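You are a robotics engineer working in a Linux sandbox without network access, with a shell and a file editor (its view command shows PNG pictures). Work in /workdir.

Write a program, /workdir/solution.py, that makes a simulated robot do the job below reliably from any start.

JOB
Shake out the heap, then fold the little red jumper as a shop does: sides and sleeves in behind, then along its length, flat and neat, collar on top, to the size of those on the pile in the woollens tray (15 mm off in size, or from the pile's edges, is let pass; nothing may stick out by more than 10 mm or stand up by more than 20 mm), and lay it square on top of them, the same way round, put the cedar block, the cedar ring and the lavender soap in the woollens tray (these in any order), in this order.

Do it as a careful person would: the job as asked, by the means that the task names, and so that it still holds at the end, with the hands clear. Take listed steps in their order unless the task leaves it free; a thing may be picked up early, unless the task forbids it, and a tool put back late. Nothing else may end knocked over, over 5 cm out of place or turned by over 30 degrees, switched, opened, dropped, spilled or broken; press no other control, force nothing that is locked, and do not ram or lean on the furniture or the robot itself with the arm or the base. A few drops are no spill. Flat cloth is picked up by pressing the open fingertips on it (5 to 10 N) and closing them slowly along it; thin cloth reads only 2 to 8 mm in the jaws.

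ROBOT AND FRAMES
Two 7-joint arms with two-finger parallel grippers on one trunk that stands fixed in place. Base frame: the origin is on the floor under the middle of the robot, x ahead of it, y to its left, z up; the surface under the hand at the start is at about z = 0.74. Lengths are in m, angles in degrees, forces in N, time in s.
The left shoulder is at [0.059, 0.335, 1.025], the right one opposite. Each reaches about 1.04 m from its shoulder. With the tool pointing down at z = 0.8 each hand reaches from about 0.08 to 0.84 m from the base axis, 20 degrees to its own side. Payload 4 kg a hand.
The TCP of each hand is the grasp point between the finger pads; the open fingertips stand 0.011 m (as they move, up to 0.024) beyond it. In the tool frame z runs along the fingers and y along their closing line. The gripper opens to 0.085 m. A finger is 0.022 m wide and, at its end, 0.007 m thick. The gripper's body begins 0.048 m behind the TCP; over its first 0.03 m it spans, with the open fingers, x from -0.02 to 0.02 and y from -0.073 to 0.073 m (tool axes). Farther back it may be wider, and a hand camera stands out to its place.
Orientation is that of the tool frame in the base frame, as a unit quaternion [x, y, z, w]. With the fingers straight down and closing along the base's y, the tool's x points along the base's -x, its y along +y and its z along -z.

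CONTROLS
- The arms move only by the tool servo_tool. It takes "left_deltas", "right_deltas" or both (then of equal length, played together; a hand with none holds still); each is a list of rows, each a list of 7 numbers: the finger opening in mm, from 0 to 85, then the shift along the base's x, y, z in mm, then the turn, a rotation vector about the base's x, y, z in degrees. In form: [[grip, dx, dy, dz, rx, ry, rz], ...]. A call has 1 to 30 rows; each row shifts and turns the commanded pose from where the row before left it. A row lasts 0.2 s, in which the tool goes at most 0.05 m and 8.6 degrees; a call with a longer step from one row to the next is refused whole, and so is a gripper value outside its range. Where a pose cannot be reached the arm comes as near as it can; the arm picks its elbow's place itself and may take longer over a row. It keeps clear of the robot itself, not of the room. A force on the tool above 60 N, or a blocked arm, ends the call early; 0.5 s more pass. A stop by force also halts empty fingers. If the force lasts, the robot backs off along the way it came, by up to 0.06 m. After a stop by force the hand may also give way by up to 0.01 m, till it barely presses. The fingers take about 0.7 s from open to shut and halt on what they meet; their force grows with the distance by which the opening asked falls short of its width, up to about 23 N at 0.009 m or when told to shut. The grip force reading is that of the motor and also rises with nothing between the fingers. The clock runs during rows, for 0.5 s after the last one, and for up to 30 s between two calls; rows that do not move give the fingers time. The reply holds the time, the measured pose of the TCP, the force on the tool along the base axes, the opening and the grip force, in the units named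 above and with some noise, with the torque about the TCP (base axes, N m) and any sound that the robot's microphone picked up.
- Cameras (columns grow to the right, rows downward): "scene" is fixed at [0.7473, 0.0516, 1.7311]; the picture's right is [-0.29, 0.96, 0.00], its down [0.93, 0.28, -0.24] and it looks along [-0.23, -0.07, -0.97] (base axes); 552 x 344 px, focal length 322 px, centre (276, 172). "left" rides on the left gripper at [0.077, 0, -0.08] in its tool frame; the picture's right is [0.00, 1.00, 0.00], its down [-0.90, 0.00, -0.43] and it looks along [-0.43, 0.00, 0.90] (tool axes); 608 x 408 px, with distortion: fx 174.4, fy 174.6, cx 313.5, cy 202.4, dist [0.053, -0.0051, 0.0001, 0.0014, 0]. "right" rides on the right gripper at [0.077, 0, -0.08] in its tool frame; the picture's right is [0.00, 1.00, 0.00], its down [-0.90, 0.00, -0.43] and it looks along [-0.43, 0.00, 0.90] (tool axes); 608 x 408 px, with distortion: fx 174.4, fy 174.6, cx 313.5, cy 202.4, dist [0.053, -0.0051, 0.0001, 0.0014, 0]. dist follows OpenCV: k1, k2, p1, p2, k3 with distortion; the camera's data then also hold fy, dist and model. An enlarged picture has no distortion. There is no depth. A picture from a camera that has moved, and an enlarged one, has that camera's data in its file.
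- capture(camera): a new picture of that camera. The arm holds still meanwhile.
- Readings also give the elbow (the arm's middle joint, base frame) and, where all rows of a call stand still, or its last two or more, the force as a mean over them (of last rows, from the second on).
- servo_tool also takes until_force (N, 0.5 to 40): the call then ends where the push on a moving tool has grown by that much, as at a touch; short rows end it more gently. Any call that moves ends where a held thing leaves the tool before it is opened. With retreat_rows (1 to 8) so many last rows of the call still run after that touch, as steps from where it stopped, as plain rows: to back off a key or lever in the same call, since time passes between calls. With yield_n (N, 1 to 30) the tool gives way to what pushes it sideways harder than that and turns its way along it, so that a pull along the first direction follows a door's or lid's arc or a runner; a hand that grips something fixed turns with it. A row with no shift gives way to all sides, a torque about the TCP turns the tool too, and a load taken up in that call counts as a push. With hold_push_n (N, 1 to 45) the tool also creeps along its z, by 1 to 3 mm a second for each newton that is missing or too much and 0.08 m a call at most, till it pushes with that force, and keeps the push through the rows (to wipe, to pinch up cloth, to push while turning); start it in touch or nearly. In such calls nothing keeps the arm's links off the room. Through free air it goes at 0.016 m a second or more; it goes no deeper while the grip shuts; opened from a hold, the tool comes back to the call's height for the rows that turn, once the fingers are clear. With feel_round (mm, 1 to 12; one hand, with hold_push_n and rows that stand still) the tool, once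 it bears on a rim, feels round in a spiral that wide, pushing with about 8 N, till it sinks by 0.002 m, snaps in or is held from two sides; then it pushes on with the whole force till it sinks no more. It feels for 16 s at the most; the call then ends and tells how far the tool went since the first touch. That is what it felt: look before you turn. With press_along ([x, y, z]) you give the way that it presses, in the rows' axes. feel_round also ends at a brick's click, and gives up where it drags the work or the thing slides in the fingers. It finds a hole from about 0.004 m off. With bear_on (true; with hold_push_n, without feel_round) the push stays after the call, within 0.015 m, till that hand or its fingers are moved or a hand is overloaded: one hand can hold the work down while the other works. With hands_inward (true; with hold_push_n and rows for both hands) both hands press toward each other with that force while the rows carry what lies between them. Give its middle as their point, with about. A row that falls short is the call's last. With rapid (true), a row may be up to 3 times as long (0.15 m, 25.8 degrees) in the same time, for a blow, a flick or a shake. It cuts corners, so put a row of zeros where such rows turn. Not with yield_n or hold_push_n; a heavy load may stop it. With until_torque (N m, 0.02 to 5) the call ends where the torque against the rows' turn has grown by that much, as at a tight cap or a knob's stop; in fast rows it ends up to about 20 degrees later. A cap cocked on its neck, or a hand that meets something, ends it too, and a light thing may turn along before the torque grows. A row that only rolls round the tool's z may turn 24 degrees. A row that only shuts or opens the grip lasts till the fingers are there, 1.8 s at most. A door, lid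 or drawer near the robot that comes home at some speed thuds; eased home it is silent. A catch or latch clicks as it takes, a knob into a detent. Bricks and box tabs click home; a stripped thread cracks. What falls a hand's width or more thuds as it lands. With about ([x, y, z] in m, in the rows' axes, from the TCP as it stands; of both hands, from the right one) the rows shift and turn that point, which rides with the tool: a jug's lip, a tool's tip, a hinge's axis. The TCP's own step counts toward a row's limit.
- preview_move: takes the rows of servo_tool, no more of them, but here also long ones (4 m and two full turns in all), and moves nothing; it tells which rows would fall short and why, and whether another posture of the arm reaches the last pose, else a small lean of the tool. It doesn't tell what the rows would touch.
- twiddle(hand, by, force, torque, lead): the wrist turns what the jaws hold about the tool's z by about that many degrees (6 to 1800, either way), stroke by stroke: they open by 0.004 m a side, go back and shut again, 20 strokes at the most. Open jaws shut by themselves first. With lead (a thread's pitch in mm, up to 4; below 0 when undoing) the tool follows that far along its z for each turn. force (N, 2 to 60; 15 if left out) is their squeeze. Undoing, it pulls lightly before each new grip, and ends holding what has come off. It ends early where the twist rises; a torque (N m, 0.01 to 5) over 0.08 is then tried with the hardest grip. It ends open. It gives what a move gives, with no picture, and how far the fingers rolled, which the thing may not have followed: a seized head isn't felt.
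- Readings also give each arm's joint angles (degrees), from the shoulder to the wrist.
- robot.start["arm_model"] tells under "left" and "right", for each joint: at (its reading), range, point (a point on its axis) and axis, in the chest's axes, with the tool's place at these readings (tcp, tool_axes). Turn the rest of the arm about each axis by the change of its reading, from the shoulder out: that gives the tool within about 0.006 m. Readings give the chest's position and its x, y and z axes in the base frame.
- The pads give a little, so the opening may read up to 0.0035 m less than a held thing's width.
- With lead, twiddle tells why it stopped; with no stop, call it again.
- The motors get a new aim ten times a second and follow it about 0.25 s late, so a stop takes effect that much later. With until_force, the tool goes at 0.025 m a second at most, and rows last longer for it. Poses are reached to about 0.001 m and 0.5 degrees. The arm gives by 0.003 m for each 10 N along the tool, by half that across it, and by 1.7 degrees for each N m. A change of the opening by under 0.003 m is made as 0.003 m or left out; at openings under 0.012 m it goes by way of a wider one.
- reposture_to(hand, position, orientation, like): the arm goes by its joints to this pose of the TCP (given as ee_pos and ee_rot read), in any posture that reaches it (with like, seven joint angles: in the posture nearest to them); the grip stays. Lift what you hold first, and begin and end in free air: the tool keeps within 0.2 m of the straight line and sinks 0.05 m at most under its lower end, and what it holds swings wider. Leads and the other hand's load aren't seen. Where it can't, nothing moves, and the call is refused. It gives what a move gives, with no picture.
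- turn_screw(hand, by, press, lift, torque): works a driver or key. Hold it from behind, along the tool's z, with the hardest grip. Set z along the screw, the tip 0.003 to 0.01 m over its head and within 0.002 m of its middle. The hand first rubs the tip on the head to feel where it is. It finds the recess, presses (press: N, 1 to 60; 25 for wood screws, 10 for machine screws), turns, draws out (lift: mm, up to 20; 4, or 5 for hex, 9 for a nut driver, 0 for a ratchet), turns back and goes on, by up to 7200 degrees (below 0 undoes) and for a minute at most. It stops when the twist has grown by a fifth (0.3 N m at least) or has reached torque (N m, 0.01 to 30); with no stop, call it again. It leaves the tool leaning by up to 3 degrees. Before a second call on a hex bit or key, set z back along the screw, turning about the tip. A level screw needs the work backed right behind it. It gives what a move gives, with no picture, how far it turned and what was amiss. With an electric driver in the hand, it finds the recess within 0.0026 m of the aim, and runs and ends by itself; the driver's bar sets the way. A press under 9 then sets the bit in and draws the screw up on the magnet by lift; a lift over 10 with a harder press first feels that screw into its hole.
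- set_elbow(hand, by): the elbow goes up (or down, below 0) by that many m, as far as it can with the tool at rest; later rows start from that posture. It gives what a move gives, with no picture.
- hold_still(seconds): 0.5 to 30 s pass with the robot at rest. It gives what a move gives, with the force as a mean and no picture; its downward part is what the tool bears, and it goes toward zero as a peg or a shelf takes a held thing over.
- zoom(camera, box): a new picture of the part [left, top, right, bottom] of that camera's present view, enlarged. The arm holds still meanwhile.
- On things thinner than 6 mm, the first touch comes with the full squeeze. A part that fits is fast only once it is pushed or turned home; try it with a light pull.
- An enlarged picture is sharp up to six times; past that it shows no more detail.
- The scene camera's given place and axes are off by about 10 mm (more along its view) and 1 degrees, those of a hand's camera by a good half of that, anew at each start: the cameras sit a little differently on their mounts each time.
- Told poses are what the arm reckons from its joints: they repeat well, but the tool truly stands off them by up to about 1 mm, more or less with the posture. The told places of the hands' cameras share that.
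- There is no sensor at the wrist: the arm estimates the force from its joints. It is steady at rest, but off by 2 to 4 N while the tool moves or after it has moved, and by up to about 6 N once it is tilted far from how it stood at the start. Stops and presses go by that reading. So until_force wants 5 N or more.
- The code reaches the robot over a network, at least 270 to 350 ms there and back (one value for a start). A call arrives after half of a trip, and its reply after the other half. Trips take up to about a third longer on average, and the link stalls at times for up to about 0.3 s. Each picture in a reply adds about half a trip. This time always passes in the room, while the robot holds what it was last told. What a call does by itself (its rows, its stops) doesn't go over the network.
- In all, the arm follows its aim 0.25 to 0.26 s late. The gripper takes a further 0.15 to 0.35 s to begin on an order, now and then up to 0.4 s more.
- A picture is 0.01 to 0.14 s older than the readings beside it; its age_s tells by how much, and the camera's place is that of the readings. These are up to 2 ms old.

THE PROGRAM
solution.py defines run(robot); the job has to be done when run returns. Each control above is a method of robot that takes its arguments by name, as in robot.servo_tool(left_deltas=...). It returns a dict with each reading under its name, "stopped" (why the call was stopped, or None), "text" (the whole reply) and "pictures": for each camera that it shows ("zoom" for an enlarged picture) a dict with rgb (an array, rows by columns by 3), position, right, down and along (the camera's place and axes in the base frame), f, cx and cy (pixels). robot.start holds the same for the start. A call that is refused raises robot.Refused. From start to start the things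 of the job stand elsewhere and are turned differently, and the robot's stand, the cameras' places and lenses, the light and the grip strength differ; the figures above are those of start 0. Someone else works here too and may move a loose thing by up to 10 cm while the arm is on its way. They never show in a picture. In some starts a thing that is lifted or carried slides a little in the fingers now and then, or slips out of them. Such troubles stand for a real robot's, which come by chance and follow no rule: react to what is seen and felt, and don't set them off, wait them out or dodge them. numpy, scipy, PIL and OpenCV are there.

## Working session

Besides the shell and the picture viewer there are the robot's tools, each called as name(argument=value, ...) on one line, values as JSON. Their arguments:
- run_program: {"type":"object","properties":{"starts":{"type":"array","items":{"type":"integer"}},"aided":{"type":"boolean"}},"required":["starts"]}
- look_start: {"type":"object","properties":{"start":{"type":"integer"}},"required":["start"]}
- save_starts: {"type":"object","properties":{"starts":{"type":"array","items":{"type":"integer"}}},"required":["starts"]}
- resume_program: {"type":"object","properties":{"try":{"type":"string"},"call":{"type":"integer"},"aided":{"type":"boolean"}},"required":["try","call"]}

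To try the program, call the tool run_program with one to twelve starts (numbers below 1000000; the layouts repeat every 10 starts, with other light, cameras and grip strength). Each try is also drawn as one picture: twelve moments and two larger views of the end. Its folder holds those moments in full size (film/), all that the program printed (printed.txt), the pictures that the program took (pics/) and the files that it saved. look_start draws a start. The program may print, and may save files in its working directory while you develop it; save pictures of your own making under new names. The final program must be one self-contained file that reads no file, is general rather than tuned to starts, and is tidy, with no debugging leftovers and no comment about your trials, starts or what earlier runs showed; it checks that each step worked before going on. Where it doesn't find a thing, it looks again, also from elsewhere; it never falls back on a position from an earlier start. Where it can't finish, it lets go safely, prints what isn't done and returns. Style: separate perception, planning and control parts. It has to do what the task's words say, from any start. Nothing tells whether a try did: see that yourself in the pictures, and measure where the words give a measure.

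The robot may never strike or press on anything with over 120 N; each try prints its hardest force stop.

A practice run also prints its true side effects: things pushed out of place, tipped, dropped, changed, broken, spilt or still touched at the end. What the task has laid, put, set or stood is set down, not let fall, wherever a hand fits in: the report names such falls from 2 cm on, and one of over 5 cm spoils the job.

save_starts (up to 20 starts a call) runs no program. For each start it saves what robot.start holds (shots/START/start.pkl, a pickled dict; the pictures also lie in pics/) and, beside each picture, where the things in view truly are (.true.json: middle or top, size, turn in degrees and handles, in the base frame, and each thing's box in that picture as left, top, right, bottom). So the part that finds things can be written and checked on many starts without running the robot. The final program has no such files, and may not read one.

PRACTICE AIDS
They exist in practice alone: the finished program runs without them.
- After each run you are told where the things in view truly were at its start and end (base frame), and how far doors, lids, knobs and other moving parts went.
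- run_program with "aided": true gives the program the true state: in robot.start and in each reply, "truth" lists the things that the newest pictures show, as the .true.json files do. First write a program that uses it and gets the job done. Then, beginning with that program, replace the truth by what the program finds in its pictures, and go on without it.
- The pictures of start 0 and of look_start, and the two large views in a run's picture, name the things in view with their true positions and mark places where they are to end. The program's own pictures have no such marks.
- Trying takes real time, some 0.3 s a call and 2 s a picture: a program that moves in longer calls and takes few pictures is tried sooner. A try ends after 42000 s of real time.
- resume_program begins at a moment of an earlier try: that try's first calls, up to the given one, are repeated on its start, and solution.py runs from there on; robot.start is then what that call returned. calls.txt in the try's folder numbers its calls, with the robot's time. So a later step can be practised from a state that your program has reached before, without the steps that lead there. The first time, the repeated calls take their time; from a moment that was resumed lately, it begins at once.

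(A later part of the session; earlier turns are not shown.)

run_program(starts=[112,113,114,115,116,117,118,119,120,121,122,123], aided=true)

```text
start 112: the program ran to its end; ended at 477 s after 249 calls; force stops 0; side effects: none; picture: runs/021_start112/film.png
truly, at the start (base frame, m): little red jumper middle [0.464, -0.331, 0.763], its own corners (two of the hem, then the upper outer ends) [[0.377, -0.37, 0.742], [0.375, -0.301, 0.743], [0.463, -0.256, 0.753], [0.527, -0.364, 0.745]], the middle of its top edge [0.486, -0.276, 0.742], 20% lying open; cedar block middle [0.716, 0.087, 0.75], turned -69.0 degrees; woollens tray top [0.417, 0.051, 0.745], turned -93.0 degrees; cedar ring middle [0.626, -0.067, 0.748], turned 59.0 degrees; lavender soap middle [0.699, -0.082, 0.75], turned -91.0 degrees; folded jumper middle [0.434, 0.019, 0.783], turned -92.0 degrees; folded jumper middle [0.443, 0.027, 0.758], turned -95.0 degrees; woollens tray middle [0.417, 0.051, 0.751], turned -93.0 degrees
truly, at the end (base frame, m): little red jumper middle [0.414, 0.02, 0.81], its own corners (two of the hem, then the upper outer ends) [[0.363, 0.056, 0.805], [0.44, 0.035, 0.803], [0.472, -0.002, 0.801], [0.486, 0.056, 0.812]], the middle of its top edge [0.519, 0.018, 0.803], 22% lying open; cedar block middle [0.435, 0.145, 0.755], turned 176.0 degrees; cedar ring middle [0.509, 0.144, 0.753], turned 8.0 degrees; lavender soap middle [0.363, 0.15, 0.755], turned 176.0 degrees; folded jumper middle [0.434, 0.019, 0.783], turned -92.0 degrees; woollens tray middle [0.417, 0.051, 0.751], turned -93.0 degrees; folded jumper middle [0.443, 0.027, 0.758], turned -95.0 degrees

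start 113: the program ran to its end; ended at 496 s after 262 calls; force stops 0; side effects: none; picture: runs/021_start113/film.png
truly, at the start (base frame, m): little red jumper middle [0.464, -0.33, 0.763], its own corners (two of the hem, then the upper outer ends) [[0.377, -0.369, 0.742], [0.375, -0.301, 0.743], [0.463, -0.256, 0.753], [0.527, -0.364, 0.745]], the middle of its top edge [0.486, -0.276, 0.742], 20% lying open; cedar block middle [0.713, 0.145, 0.75], turned -75.0 degrees; woollens tray top [0.429, 0.034, 0.745], turned -88.0 degrees; cedar ring middle [0.747, -0.148, 0.748], turned 127.0 degrees; lavender soap middle [0.632, -0.105, 0.75], turned -85.0 degrees; folded jumper middle [0.449, 0.005, 0.783], turned -87.0 degrees; woollens tray middle [0.429, 0.034, 0.751], turned -88.0 degrees; folded jumper middle [0.453, 0.013, 0.758], turned -90.0 degrees
truly, at the end (base frame, m): little red jumper middle [0.429, 0.008, 0.81], its own corners (two of the hem, then the upper outer ends) [[0.37, 0.044, 0.813], [0.397, 0.012, 0.801], [0.505, -0.033, 0.801], [0.492, 0.045, 0.807]], the middle of its top edge [0.533, 0.017, 0.804], 22% lying open; cedar block middle [0.439, 0.133, 0.755], turned -178.0 degrees; cedar ring middle [0.511, 0.133, 0.753], turned 21.0 degrees; lavender soap middle [0.367, 0.128, 0.755], turned -179.0 degrees; folded jumper middle [0.449, 0.005, 0.783], turned -87.0 degrees; woollens tray middle [0.429, 0.034, 0.751], turned -88.0 degrees; folded jumper middle [0.453, 0.013, 0.758], turned -90.0 degrees

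start 114: the program ran to its end; ended at 539 s after 297 calls; force stops 0; side effects: none; picture: runs/021_start114/film.png
truly, at the start (base frame, m): little red jumper middle [0.464, -0.331, 0.763], its own corners (two of the hem, then the upper outer ends) [[0.377, -0.37, 0.742], [0.375, -0.301, 0.743], [0.463, -0.256, 0.753], [0.527, -0.364, 0.745]], the middle of its top edge [0.486, -0.276, 0.742], 20% lying open; cedar block middle [0.734, 0.167, 0.75], turned -85.0 degrees; woollens tray top [0.412, 0.091, 0.745], turned -91.0 degrees; cedar ring middle [0.624, 0.024, 0.748], turned 102.0 degrees; lavender soap middle [0.7, -0.191, 0.75], turned -79.0 degrees; folded jumper middle [0.43, 0.061, 0.783], turned -90.0 degrees; folded jumper middle [0.437, 0.069, 0.758], turned -92.0 degrees; woollens tray middle [0.412, 0.091, 0.751], turned -91.0 degrees
truly, at the end (base frame, m): little red jumper middle [0.41, 0.059, 0.811], its own corners (two of the hem, then the upper outer ends) [[0.353, 0.087, 0.808], [0.389, 0.071, 0.801], [0.474, 0.012, 0.801], [0.48, 0.099, 0.811]], the middle of its top edge [0.517, 0.057, 0.804], 23% lying open; cedar block middle [0.428, 0.19, 0.755], turned 179.0 degrees; cedar ring middle [0.498, 0.185, 0.753], turned 53.0 degrees; lavender soap middle [0.354, 0.187, 0.755], turned 180.0 degrees; folded jumper middle [0.431, 0.061, 0.783], turned -89.0 degrees; woollens tray middle [0.412, 0.091, 0.751], turned -91.0 degrees; folded jumper middle [0.437, 0.069, 0.758], turned -92.0 degrees

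start 115: the program ran to its end; ended at 735 s after 378 calls; force stops 0; side effects: none; picture: runs/021_start115/film.png
truly, at the start (base frame, m): little red jumper middle [0.459, -0.317, 0.764], its own corners (two of the hem, then the upper outer ends) [[0.446, -0.414, 0.745], [0.371, -0.232, 0.743], [0.435, -0.275, 0.748], [0.514, -0.312, 0.743]], the middle of its top edge [0.393, -0.341, 0.741], 20% lying open; cedar block middle [0.635, 0.142, 0.75], turned -99.0 degrees; woollens tray top [0.413, 0.005, 0.745], turned -93.0 degrees; cedar ring middle [0.697, 0.075, 0.748], turned 53.0 degrees; lavender soap middle [0.679, -0.115, 0.75], turned -91.0 degrees; folded jumper middle [0.431, -0.026, 0.783], turned -91.0 degrees; folded jumper middle [0.439, -0.018, 0.758], turned -94.0 degrees; woollens tray middle [0.413, 0.005, 0.751], turned -93.0 degrees
truly, at the end (base frame, m): little red jumper middle [0.41, -0.023, 0.809], its own corners (two of the hem, then the upper outer ends) [[0.35, 0.004, 0.809], [0.455, -0.015, 0.804], [0.464, -0.073, 0.808], [0.482, 0.021, 0.806]], the middle of its top edge [0.516, -0.026, 0.804], 24% lying open; cedar block middle [0.5, 0.099, 0.755], turned 177.0 degrees; cedar ring middle [0.429, 0.102, 0.753], turned -20.0 degrees; lavender soap middle [0.356, 0.107, 0.755], turned 178.0 degrees; folded jumper middle [0.43, -0.023, 0.783], turned -91.0 degrees; woollens tray middle [0.412, 0.009, 0.751], turned -92.0 degrees; folded jumper middle [0.438, -0.015, 0.758], turned -94.0 degrees
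truly, parts that move: light switch rocker turns from -7 (shut) to 7 (open) degrees: 7 at the start, 7 to 7 on the way, 7 at the end

start 116: the program ran to its end; ended at 798 s after 410 calls; force stops 0; side effects: none; picture: runs/021_start116/film.png
truly, at the start (base frame, m): little red jumper middle [0.459, -0.318, 0.764], its own corners (two of the hem, then the upper outer ends) [[0.446, -0.414, 0.745], [0.371, -0.232, 0.743], [0.435, -0.275, 0.748], [0.514, -0.312, 0.743]], the middle of its top edge [0.393, -0.342, 0.741], 20% lying open; cedar block middle [0.639, 0.173, 0.75], turned -99.0 degrees; woollens tray top [0.429, 0.065, 0.745], turned -85.0 degrees; cedar ring middle [0.694, 0.071, 0.748], turned 86.0 degrees; lavender soap middle [0.692, -0.176, 0.75], turned -76.0 degrees; folded jumper middle [0.451, 0.037, 0.783], turned -84.0 degrees; folded jumper middle [0.453, 0.049, 0.758], turned -86.0 degrees; woollens tray middle [0.429, 0.065, 0.751], turned -85.0 degrees
truly, at the end (base frame, m): little red jumper middle [0.429, 0.034, 0.809], its own corners (two of the hem, then the upper outer ends) [[0.392, 0.035, 0.801], [0.383, -0.001, 0.804], [0.497, 0.005, 0.802], [0.491, 0.095, 0.808]], the middle of its top edge [0.531, 0.035, 0.803], 25% lying open; cedar block middle [0.506, 0.167, 0.755], turned -175.0 degrees; cedar ring middle [0.435, 0.163, 0.753], turned 23.0 degrees; lavender soap middle [0.364, 0.155, 0.755], turned -175.0 degrees; folded jumper middle [0.451, 0.036, 0.783], turned -84.0 degrees; woollens tray middle [0.429, 0.065, 0.751], turned -85.0 degrees; folded jumper middle [0.454, 0.049, 0.758], turned -86.0 degrees

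start 117: the program ran to its end; ended at 698 s after 355 calls; force stops 0; side effects: none; picture: runs/021_start117/film.png
truly, at the start (base frame, m): little red jumper middle [0.464, -0.331, 0.763], its own corners (two of the hem, then the upper outer ends) [[0.377, -0.37, 0.742], [0.375, -0.301, 0.743], [0.463, -0.256, 0.753], [0.527, -0.364, 0.745]], the middle of its top edge [0.486, -0.276, 0.742], 20% lying open; cedar block middle [0.706, -0.055, 0.75], turned -114.0 degrees; woollens tray top [0.442, 0.087, 0.745], turned -93.0 degrees; cedar ring middle [0.68, 0.065, 0.748], turned 74.0 degrees; lavender soap middle [0.741, -0.141, 0.75], turned -107.0 degrees; folded jumper middle [0.459, 0.055, 0.783], turned -92.0 degrees; folded jumper middle [0.468, 0.063, 0.758], turned -95.0 degrees; woollens tray middle [0.442, 0.087, 0.751], turned -93.0 degrees
truly, at the end (base frame, m): little red jumper middle [0.442, 0.056, 0.81], its own corners (two of the hem, then the upper outer ends) [[0.391, 0.037, 0.806], [0.383, 0.012, 0.816], [0.507, 0.023, 0.805], [0.515, 0.095, 0.801]], the middle of its top edge [0.541, 0.048, 0.803], 23% lying open; cedar block middle [0.459, 0.182, 0.755], turned 177.0 degrees; cedar ring middle [0.531, 0.178, 0.753], turned 4.0 degrees; lavender soap middle [0.39, 0.185, 0.755], turned -93.0 degrees; folded jumper middle [0.459, 0.055, 0.783], turned -92.0 degrees; woollens tray middle [0.442, 0.087, 0.751], turned -93.0 degrees; folded jumper middle [0.468, 0.063, 0.758], turned -95.0 degrees

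start 118: the program ran to its end; ended at 658 s after 332 calls; force stops 0; side effects: none; picture: runs/021_start118/film.png
truly, at the start (base frame, m): little red jumper middle [0.459, -0.317, 0.764], its own corners (two of the hem, then the upper outer ends) [[0.446, -0.414, 0.745], [0.371, -0.232, 0.743], [0.435, -0.275, 0.748], [0.514, -0.312, 0.743]], the middle of its top edge [0.393, -0.341, 0.741], 20% lying open; cedar block middle [0.69, 0.035, 0.75], turned -121.0 degrees; woollens tray top [0.418, 0.036, 0.745], turned -89.0 degrees; cedar ring middle [0.648, -0.092, 0.748], turned 117.0 degrees; lavender soap middle [0.737, -0.231, 0.75], turned -110.0 degrees; folded jumper middle [0.438, 0.006, 0.783], turned -87.0 degrees; folded jumper middle [0.443, 0.015, 0.758], turned -90.0 degrees; woollens tray middle [0.418, 0.036, 0.751], turned -89.0 degrees
truly, at the end (base frame, m): little red jumper middle [0.423, 0.004, 0.812], its own corners (two of the hem, then the upper outer ends) [[0.384, -0.007, 0.801], [0.388, -0.06, 0.81], [0.497, -0.031, 0.81], [0.478, 0.055, 0.808]], the middle of its top edge [0.519, 0.015, 0.801], 23% lying open; cedar block middle [0.428, 0.132, 0.755], turned -178.0 degrees; cedar ring middle [0.503, 0.134, 0.753], turned 64.0 degrees; lavender soap middle [0.358, 0.131, 0.755], turned -177.0 degrees; folded jumper middle [0.438, 0.006, 0.783], turned -87.0 degrees; woollens tray middle [0.418, 0.036, 0.751], turned -89.0 degrees; folded jumper middle [0.443, 0.015, 0.758], turned -90.0 degrees

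start 119: the program ran to its end; ended at 557 s after 286 calls; force stops 0; side effects: none; picture: runs/021_start119/film.png
truly, at the start (base frame, m): little red jumper middle [0.471, -0.312, 0.764], its own corners (two of the hem, then the upper outer ends) [[0.484, -0.216, 0.745], [0.559, -0.398, 0.743], [0.496, -0.355, 0.748], [0.416, -0.318, 0.743]], the middle of its top edge [0.537, -0.288, 0.741], 20% lying open; cedar block middle [0.661, 0.156, 0.75], turned -52.0 degrees; woollens tray top [0.422, 0.082, 0.745], turned -83.0 degrees; cedar ring middle [0.654, -0.016, 0.748], turned 75.0 degrees; lavender soap middle [0.697, -0.087, 0.75], turned -78.0 degrees; folded jumper middle [0.445, 0.054, 0.783], turned -82.0 degrees; folded jumper middle [0.447, 0.069, 0.758], turned -85.0 degrees; woollens tray middle [0.422, 0.082, 0.751], turned -83.0 degrees
truly, at the end (base frame, m): little red jumper middle [0.426, 0.051, 0.81], its own corners (two of the hem, then the upper outer ends) [[0.37, 0.061, 0.806], [0.409, 0.011, 0.817], [0.51, 0.028, 0.808], [0.46, 0.106, 0.813]], the middle of its top edge [0.527, 0.077, 0.801], 23% lying open; cedar block middle [0.425, 0.18, 0.755], turned -173.0 degrees; cedar ring middle [0.496, 0.187, 0.753], turned 24.0 degrees; lavender soap middle [0.352, 0.173, 0.755], turned -175.0 degrees; folded jumper middle [0.445, 0.054, 0.783], turned -82.0 degrees; woollens tray middle [0.422, 0.082, 0.751], turned -83.0 degrees; folded jumper middle [0.447, 0.069, 0.758], turned -85.0 degrees

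start 120: the program ran to its end; ended at 536 s after 295 calls; force stops 0; side effects: none; picture: runs/021_start120/film.png
truly, at the start (base frame, m): little red jumper middle [0.471, -0.312, 0.764], its own corners (two of the hem, then the upper outer ends) [[0.484, -0.216, 0.745], [0.559, -0.398, 0.743], [0.495, -0.355, 0.748], [0.416, -0.318, 0.743]], the middle of its top edge [0.537, -0.288, 0.741], 20% lying open; cedar block middle [0.666, 0.179, 0.75], turned -82.0 degrees; woollens tray top [0.415, 0.075, 0.745], turned -88.0 degrees; cedar ring middle [0.631, -0.099, 0.748], turned 74.0 degrees; lavender soap middle [0.716, -0.227, 0.75], turned -65.0 degrees; folded jumper middle [0.435, 0.045, 0.783], turned -87.0 degrees; folded jumper middle [0.439, 0.053, 0.758], turned -90.0 degrees; woollens tray middle [0.415, 0.075, 0.751], turned -88.0 degrees
truly, at the end (base frame, m): little red jumper middle [0.418, 0.044, 0.812], its own corners (two of the hem, then the upper outer ends) [[0.368, 0.083, 0.822], [0.384, 0.015, 0.804], [0.481, -0.004, 0.807], [0.483, 0.092, 0.816]], the middle of its top edge [0.525, 0.038, 0.797], 22% lying open; cedar block middle [0.425, 0.173, 0.755], turned -178.0 degrees; cedar ring middle [0.497, 0.172, 0.753], turned 20.0 degrees; lavender soap middle [0.351, 0.168, 0.755], turned -178.0 degrees; folded jumper middle [0.435, 0.045, 0.783], turned -87.0 degrees; woollens tray middle [0.415, 0.075, 0.751], turned -88.0 degrees; folded jumper middle [0.44, 0.053, 0.758], turned -90.0 degrees
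truly, parts that move: light switch rocker turns from -7 (shut) to 7 (open) degrees: 7 at the start, 7 to 7 on the way, 7 at the end

start 121: the program ran to its end; ended at 539 s after 291 calls; force stops 0; side effects: none; picture: runs/021_start121/film.png
truly, at the start (base frame, m): little red jumper middle [0.471, -0.312, 0.764], its own corners (two of the hem, then the upper outer ends) [[0.484, -0.216, 0.745], [0.559, -0.398, 0.743], [0.495, -0.355, 0.748], [0.416, -0.318, 0.743]], the middle of its top edge [0.537, -0.288, 0.741], 20% lying open; cedar block middle [0.66, 0.085, 0.75], turned -47.0 degrees; woollens tray top [0.418, 0.028, 0.745], turned -94.0 degrees; cedar ring middle [0.698, -0.065, 0.748], turned 66.0 degrees; lavender soap middle [0.693, 0.003, 0.75], turned -81.0 degrees; folded jumper middle [0.435, -0.004, 0.783], turned -92.0 degrees; folded jumper middle [0.444, 0.004, 0.758], turned -95.0 degrees; woollens tray middle [0.418, 0.028, 0.751], turned -94.0 degrees
truly, at the end (base frame, m): little red jumper middle [0.416, -0.004, 0.81], its own corners (two of the hem, then the upper outer ends) [[0.384, 0.028, 0.801], [0.364, -0.036, 0.818], [0.492, -0.041, 0.802], [0.493, 0.032, 0.811]], the middle of its top edge [0.52, -0.014, 0.801], 22% lying open; cedar block middle [0.509, 0.12, 0.755], turned 177.0 degrees; cedar ring middle [0.435, 0.123, 0.753], turned 14.0 degrees; lavender soap middle [0.365, 0.125, 0.755], turned -93.0 degrees; folded jumper middle [0.436, -0.004, 0.783], turned -92.0 degrees; woollens tray middle [0.418, 0.028, 0.751], turned -94.0 degrees; folded jumper middle [0.444, 0.003, 0.758], turned -95.0 degrees

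start 122: the simulator could not run this start; take another

start 123: the program ran to its end; ended at 499 s after 274 calls; force stops 0; side effects: none; picture: runs/021_start123/film.png
truly, at the start (base frame, m): little red jumper middle [0.464, -0.33, 0.763], its own corners (two of the hem, then the upper outer ends) [[0.377, -0.369, 0.742], [0.375, -0.301, 0.743], [0.463, -0.256, 0.753], [0.527, -0.364, 0.745]], the middle of its top edge [0.486, -0.276, 0.742], 20% lying open; cedar block middle [0.713, 0.145, 0.75], turned -75.0 degrees; woollens tray top [0.429, 0.034, 0.745], turned -88.0 degrees; cedar ring middle [0.747, -0.148, 0.748], turned 127.0 degrees; lavender soap middle [0.632, -0.105, 0.75], turned -85.0 degrees; folded jumper middle [0.449, 0.005, 0.783], turned -87.0 degrees; folded jumper middle [0.453, 0.013, 0.758], turned -90.0 degrees; woollens tray middle [0.429, 0.034, 0.751], turned -88.0 degrees
truly, at the end (base frame, m): little red jumper middle [0.429, 0.003, 0.81], its own corners (two of the hem, then the upper outer ends) [[0.367, 0.036, 0.807], [0.455, -0.01, 0.802], [0.497, -0.022, 0.814], [0.501, 0.046, 0.809]], the middle of its top edge [0.537, 0.009, 0.803], 23% lying open; cedar block middle [0.44, 0.134, 0.755], turned -178.0 degrees; cedar ring middle [0.512, 0.135, 0.753], turned 19.0 degrees; lavender soap middle [0.368, 0.129, 0.755], turned -177.0 degrees; folded jumper middle [0.449, 0.005, 0.783], turned -87.0 degrees; woollens tray middle [0.429, 0.034, 0.751], turned -88.0 degrees; folded jumper middle [0.453, 0.013, 0.758], turned -90.0 degrees
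```

```bash
cd /workdir/runs; for d in 021_*; do echo -n "$d: "; grep -E "^strand|^body|^ROUND|^strip|Setback:|^DIFF" $d/log.txt | awk '/^strand/{split($0,a,"\\["); split(a[2],b,","); s=(b[1]+0>0.6)?"T":(($NF=="True")?"c":"h"); printf "%s",s; next} /^body/{printf " B%s%s",substr($(NF-2),1,1),substr($(NF-1),1,1); next} /^ROUND/{printf " ||"; next} /^DIFF/{printf "D"; next} /^strip/{printf " S"; next} {printf " X"}'; echo; grep -E "RESULT|UNDONE|Setback:|SHORT|Error|^real|Stopped" $d/log.txt | cut -c1-200; done; tail -5 021_start122/log.txt | cut -c1-250
```

```text
021_start112:  ||hhccT BTT BTT BTT S S
RESULT []
UNDONE []
real 6234
021_start113:  ||hhccT BTT BTT BTT S S
RESULT []
UNDONE []
real 6383
021_start114:  ||hhccT BTT BTT BTT BTT BTT S S
RESULT []
UNDONE []
real 7068
021_start115:  ||hhccTThhccTThhccT BTT BTT BTT BTT BTT S S
RESULT []
UNDONE []
real 9708
021_start116:  ||hhccTThhccTThhccT BFT BTT BTT BTT BTT BTT S S
RESULT []
UNDONE ['something sticks out of the packet']
real 10715
021_start117:  ||hhccTThhccT BFT BTF BTT BTT BTT S S
RESULT []
UNDONE []
real 9266
021_start118:  ||hhccTThhccT BFT BTT BTT BTT S S
RESULT ["the collar isn't on top", 'the packet is rucked up']
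UNDONE ["the collar isn't on top", 'the packet is rucked up']
real 8716
021_start119:  ||hhccT BFT BTT BTT BTT BTT BTT S S
RESULT ['the packet is rucked up']
UNDONE ['the packet is rucked up']
real 7806
021_start120:  ||hhccT BTT BTT BTT BTT BTT S S
RESULT []
UNDONE []
real 7232
021_start121:  ||hhccT BFT BTT BTT BTT BTT BTT S S
RESULT []
UNDONE []
real 7272
021_start122:  ||hhccTThhccTThhcc
021_start123:  ||hhccT BTT BTT BTT S S
RESULT []
UNDONE []
real 6088
[162] capture left T [[0.453,-0.871,0.743],[0.467,-0.149,0.744],[0.39,-0.394,0.741],[0.452,-0.694,0.741]] [0.381, -0.548, 0.742] 0.52 0.772
[163] capture right T [[0.453,-0.871,0.743],[0.467,-0.149,0.744],[0.39,-0.394,0.741],[0.452,-0.694,0.741]] [0.381, -0.548, 0.742] 0.52 0.772
[164] servo n5 6s t=365.4 L[0.451,-0.154,0.758] w70.5 F[-0.8,4.5,6.5] q[34,56,-22,78,11,39,43] R[0.472,-0.868,0.756] w70.9 F[0.1,0.1,6.1] q[-70,84,-78,44,77,86,89]
[165] servo n6 101s t=368.3 L[0.451,-0.152,0.766] w4.7 F[-1.8,0.9,5.6] q[34,56,-22,78,11,39,43] R[0.474,-0.868,0.764] w4.7 F[0.9,-2.2,4.9] q[-70,83,-78,43,76,87,90]
[166] servo n6r 137s t=370.6 L[0.391,-0.158,1.175] w4.7 F[0.2,-0.8,1.5] q[59,32,-13,43,25,95,25] R[0.39,-0.887,1.177] w4.4 F[1.3,1.1,1.1] q[-84,55,-100,31,64,102,130]
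```

```bash
cd /workdir/runs; for d in 021_*; do echo -n "$d: "; grep -E "servo" $d/log.txt | awk '{t=$4; sub("s","",t); if (t+0>50) {printf "%s=%s ", $3, t; p=1} else if (p) {printf "| "; p=0}}'; echo; done | cut -c1-900; cat 021_*/log.txt | grep -E "servo|repos" | awk '{t=$4; sub("s","",t); print t, $3}' | sort -n | tail -12 | tr '\n' ';'
```

```text
021_start112: n5=53 n6r=122 n6r=154 n6r=138 n6r=175 n6r=153 n6=73 | n6=80 n6r=83 n6r=110 n6r=119 n6r=97 n5r=93 n5r=78 | n6=77 n6r=120 n6r=149 n6r=111 n6=87 n6=106 n5=67 | n5=55 n6r=53 n6r=56 n6=62 n6r=74 n6r=91 n5r=68 | n5=70 n6r=68 n6r=54 n6=54 n6=63 n6=68 n5=57 | n3=72 n3=182 n4=150 n4=145 n4=184 n4=125 n4=162 n4=106 n4=137 n4=126 n3=53 | n6r=59 n5=90 n4=55 n3=94 n4=69 n3=101 n4=51 n3=104 | 
021_start113: n5=71 n6r=126 n6r=136 n6r=150 n6r=110 n6r=147 n6=78 | n6=81 n6r=78 n6r=78 n6r=93 n6r=68 n5r=89 n5r=76 | n6=54 n6r=103 n6r=151 n6r=126 n6=93 n6=101 n5=69 | n6r=66 | n6=54 n6r=61 n6r=60 n5r=75 n5=57 n5=68 | n5=86 n6r=86 n6r=79 n6=83 n6=65 n5=62 n5=85 n5=55 | n3=146 n3=273 n4=142 n4=132 n4=141 n4=130 n4=180 n4=133 n4=153 n4=132 | n5=120 n4=52 n3=101 n4=72 n3=99 | n3=58 | 
021_start114: n5=142 n6r=175 n6r=156 n6r=193 n6r=117 n6r=137 n6=84 | n6=70 n6r=114 n6r=78 n6r=66 n6r=63 n5r=66 n5r=55 | n6=99 n6r=132 n6r=169 n6r=93 n6=114 n5=70 n5=74 | n5=55 n6r=62 n6r=58 n6=80 n6r=54 n6r=79 n5r=62 | n6=52 n5=53 n5=52 | n5=78 n6r=54 n6r=74 n6=60 n6=68 n6=82 n5=77 n5=65 | n3=115 n3=202 n4=154 n4=173 n4=122 n4=171 n4=137 n4=123 n4=180 n4=196 n4=69 | n5=70 n4=54 n3=119 n4=73 n3=116 n4=72 n3=159 | 
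021_start115: n5=89 n6r=194 n6r=201 n6r=188 n6r=143 n6r=165 n6=62 | n6=121 n6r=98 n6r=75 n6r=102 n5r=57 n5r=85 n5r=66 | n6=77 n6r=144 n6r=141 n6r=115 n6=94 n6=94 n5=71 | n6=81 n6r=117 n6r=102 n6r=70 n6r=62 n6r=73 | n6=54 n6r=103 n6r=61 n6r=83 | n5r=73 n5r=56 | n6=64 n6r=99 n6r=122 n6r=92 n6=110 n6=88 n5=88 | n6=68 n6r=77 n6r=88 n6r=79 n6r=82 n6r=75 | n6=61 n6r=121 n6r=71 n6r=88 n5r=69 n5r=86 n5r=96 | n6=92 n6r=126 n6r=187 n6r=170 n6=200 n5=153 n5=78 | n6r=58 n6r=65 n6=72 n6r=64 | n5r=68 | n5=71 n5=56 | n5=66 n6r=64 n6r=53 n6=67 | n5=58 | n3=63 n3=103 n4=68 n4=73 n4=61 n4=93 n4=65 n4=101 n4=108 | n5=51 | 
021_start116: n5=83 n6r=160 n6r=159 n6r=169 n6r=141 n6r=155 n6=63 | n6=61 n6r=115 n6r=95 n6r=100 n5r=99 n5r=100 n5r=87 | n6=97 n6r=119 n6r=123 n6r=88 n6=110 n6=79 n5=72 | n6=72 n6r=122 n6r=126 n6r=75 n6r=59 n6r=74 | n6=52 n6r=68 n6r=77 n6r=88 | n5r=78 n5r=56 | n6=53 n5=92 n6r=147 n6r=144 n6r=86 n6=125 n6=96 n5=82 | n6=65 n6r=82 n6r=122 n6r=86 n6r=89 n6r=132 | n6=62 n6r=67 n6r=76 n6r=82 n5r=73 n5r=126 n5r=94 | n6=55 n6r=162 n6r=191 n6r=186 n6=144 n6=86 n5=73 | n5=58 n6r=60 n6r=72 n6=52 n6r=71 n6r=92 n5r=79 | n5=56 n6r=68 | n5r=54 | n6r=53 n6r=55 n6r=54 n6=53 n6=61 | n5=56 | n2=72 n3=130 n3=111 n4=73 n4=59 n4=80 n4=100 n4=119 n4=110 n4=127 n4=95 | 
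021_start117: n5=66 n6r=145 n6r=144 n6r=148 n6r=126 n6r=159 n6=74 | n6=85 n6r=94 n6r=85 n6r=100 n5r=83 n5r=107 n5r=87 | n6=62 n6r=142 n6r=176 n6r=113 n6=104 n5=71 n5=75 | n6=60 n6r=91 n6r=105 n6r=76 n6r=60 n6r=65 | n6=66 n6r=64 n6r=66 n6r=61 n5r=71 n5r=67 n5r=62 | n6r=90 n6r=86 n6r=119 n6=100 n6=107 n5=88 | n5=87 n6r=93 n6r=61 n6=76 n6r=74 n6r=61 n5r=69 | n5=60 n6r=82 n6r=139 n6=102 n5r=89 n5r=91 n5r=120 n5=65 n5=72 | n5=63 n6r=70 n6r=71 n6=78 n5r=66 n5r=113 n5r=130 n5=105 n5=106 | n5=59 n6r=80 n6r=96 n6r=83 n6=76 n6=84 n6=102 n5=69 n5=52 | n2=61 n3=60 n3=92 n4=86 n4=88 n4=107 n4=76 n4=87 n4=82 n4=65 n4=74 | n3=56 n4=61 n3=78 | 
021_start118: n5=108 n6r=155 n6r=194 n6r=172 n6r=134 n6r=150 n6=71 | n6=53 n6r=108 n6r=71 n6r=67 n5r=87 n5r=92 n5r=58 | n6=88 n6r=154 n6r=151 n6r=110 n6=107 n6=98 n5=59 | n6=77 n6r=123 n6r=117 n6r=70 n6r=84 n6r=98 n6=54 | n6=59 n6r=70 n6r=53 n6r=66 | n5r=57 n5r=62 | n6=99 n6r=97 n6r=127 n6r=113 n6=83 n6=106 n5=84 | n5=58 n6r=68 n6r=55 n6=69 n6r=82 n6r=98 n5r=76 n5=70 n5=56 | n5=64 n6r=77 n6r=59 n6=76 n5r=59 n5r=60 n5r=95 n5=66 n5=59 | n5=52 n6r=158 n6r=94 n6r=154 n6r=168 n6=78 n6=73 n6=73 | n3=82 n3=121 n4=94 n4=116 n4=73 n4=87 n4=104 n4=93 n4=81 n4=110 | n3=65 | 
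021_start119: n5=57 n6r=165 n6r=162 n6r=172 n6r=189 n6r=196 n6=75 | n6=102 n6r=119 n6r=85 n6r=83 n6r=72 n5r=91 n5r=74 | n6=96 n6r=149 n6r=131 n6r=93 n6=92 n6=72 n5=58 | n5=62 n6r=68 n6r=58 n6=70 n6r=54 n6r=75 n5r=62 | n5=53 n6r=73 n6r=59 n6=68 n5r=56 n5r=57 n5r=59 | n5=75 n5=75 | n5=92 n6r=81 n6r=60 n6r=112 n6=65 n6=98 n6=108 n5=71 n5=78 | n2=68 n3=147 n3=251 n4=167 n4=160 n4=213 n4=103 n4=259 n4=216 n4=185 n4=121 n3=64 | n5=52 | n3=67 | n3=70 | n3=72 | 
021_start120: n5=128 n6r=130 n6r=135 n6r=141 n6r=158 n6r=145 n6=61 | n6=61 n6r=100 n6r=108 n6r=105 n6r=77 n5r=108 n5r=75 | n5=96 n6r=120 n6r=163 n6r=122 n6=101 n6=98 n5=83 | n5=60 n6r=70 n6r=80 n6=80 n6r=69 n6r=62 n5r=62 | n6=63 n5=61 | n5=85 n6r=76 n6r=57 n6=73 n6=68 n6=88 n5=74 n5=73 | n2=60 n3=128 n3=179 n4=125 n4=98 n4=156 n4=132 n4=177 n4=95 n4=123 n4=183 n4=60 | n6r=59 n5=65 | n3=142 n4=70 n3=121 n4=68 n3=124 | n5=69 | n3=70 | 
021_start121: n5=61 n6r=152 n6r=153 n6r=172 n6r=181 n6r=173 n6=74 | n6=65 n6r=102 n6r=103 n6r=92 n6r=76 n5r=109 n5r=66 | n5=93 n6r=119 n6r=130 n6r=80 n6=102 n6=103 n5=74 | n5=62 n6r=78 n6r=72 n6=63 n6r=71 | n5r=51 | n6r=73 n6r=62 n6=65 | n5r=54 | n5=63 n4=61 | n5=79 n6r=62 n6r=82 n6r=73 n6r=69 n6=60 n6=65 n6=81 n5=65 | n3=125 n3=151 n4=128 n4=191 n4=117 n4=113 n4=125 n4=139 n4=139 n4=126 n4=100 | n5=117 n4=74 n3=133 n4=70 n3=70 | n3=66 | 
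021_start122: n5=60 n6r=138 n6r=147 n6r=143 n6r=164 n6r=184 n6=71 | n6=51 n5=63 n6r=95 n6r=101 n6r=87 n5r=64 n5r=102 n5r=79 | n6=85 n6r=161 n6r=172 n6r=122 n6=110 n5=108 n5=97 | n6=83 n6r=109 n6r=77 n6r=66 n6r=81 n6r=75 | n6r=82 n6r=70 n6r=54 n5r=56 n5r=69 n5r=56 | n6=66 n6r=130 n6r=127 n6r=119 n6=80 n6=139 n5=90 | n6=71 n6r=79 n6r=73 n6r=75 n6r=94 n6r=65 | n6=116 n6r=80 n6r=65 n6r=70 n5r=75 n5r=89 n5r=88 | n6=101 n6r=137 
021_start123: n5=65 n6r=129 n6r=143 n6r=138 n6r=130 n6r=152 n6=82 | n6=106 n6r=113 n6r=98 n6r=80 n5r=90 n5r=94 n5r=79 | n6=62 n6r=119 n6r=122 n6r=118 n6=83 n6=75 n5=74 | n6r=60 n6=65 n6r=69 n6r=68 n5r=78 | n5=60 n6r=83 n6r=55 n6=64 n6=82 n6=83 n5=57 n5=59 | n3=100 n3=117 n4=131 n4=115 n4=107 n4=139 n4=119 n4=125 n4=123 n4=124 | n5=82 n4=100 n3=90 n4=59 n3=79 | n3=90 | 
194 n6r;194 n6r;196 n4;196 n6r;200 n6;201 n6r;202 n3;213 n4;216 n4;251 n3;259 n4;273 n3;
```

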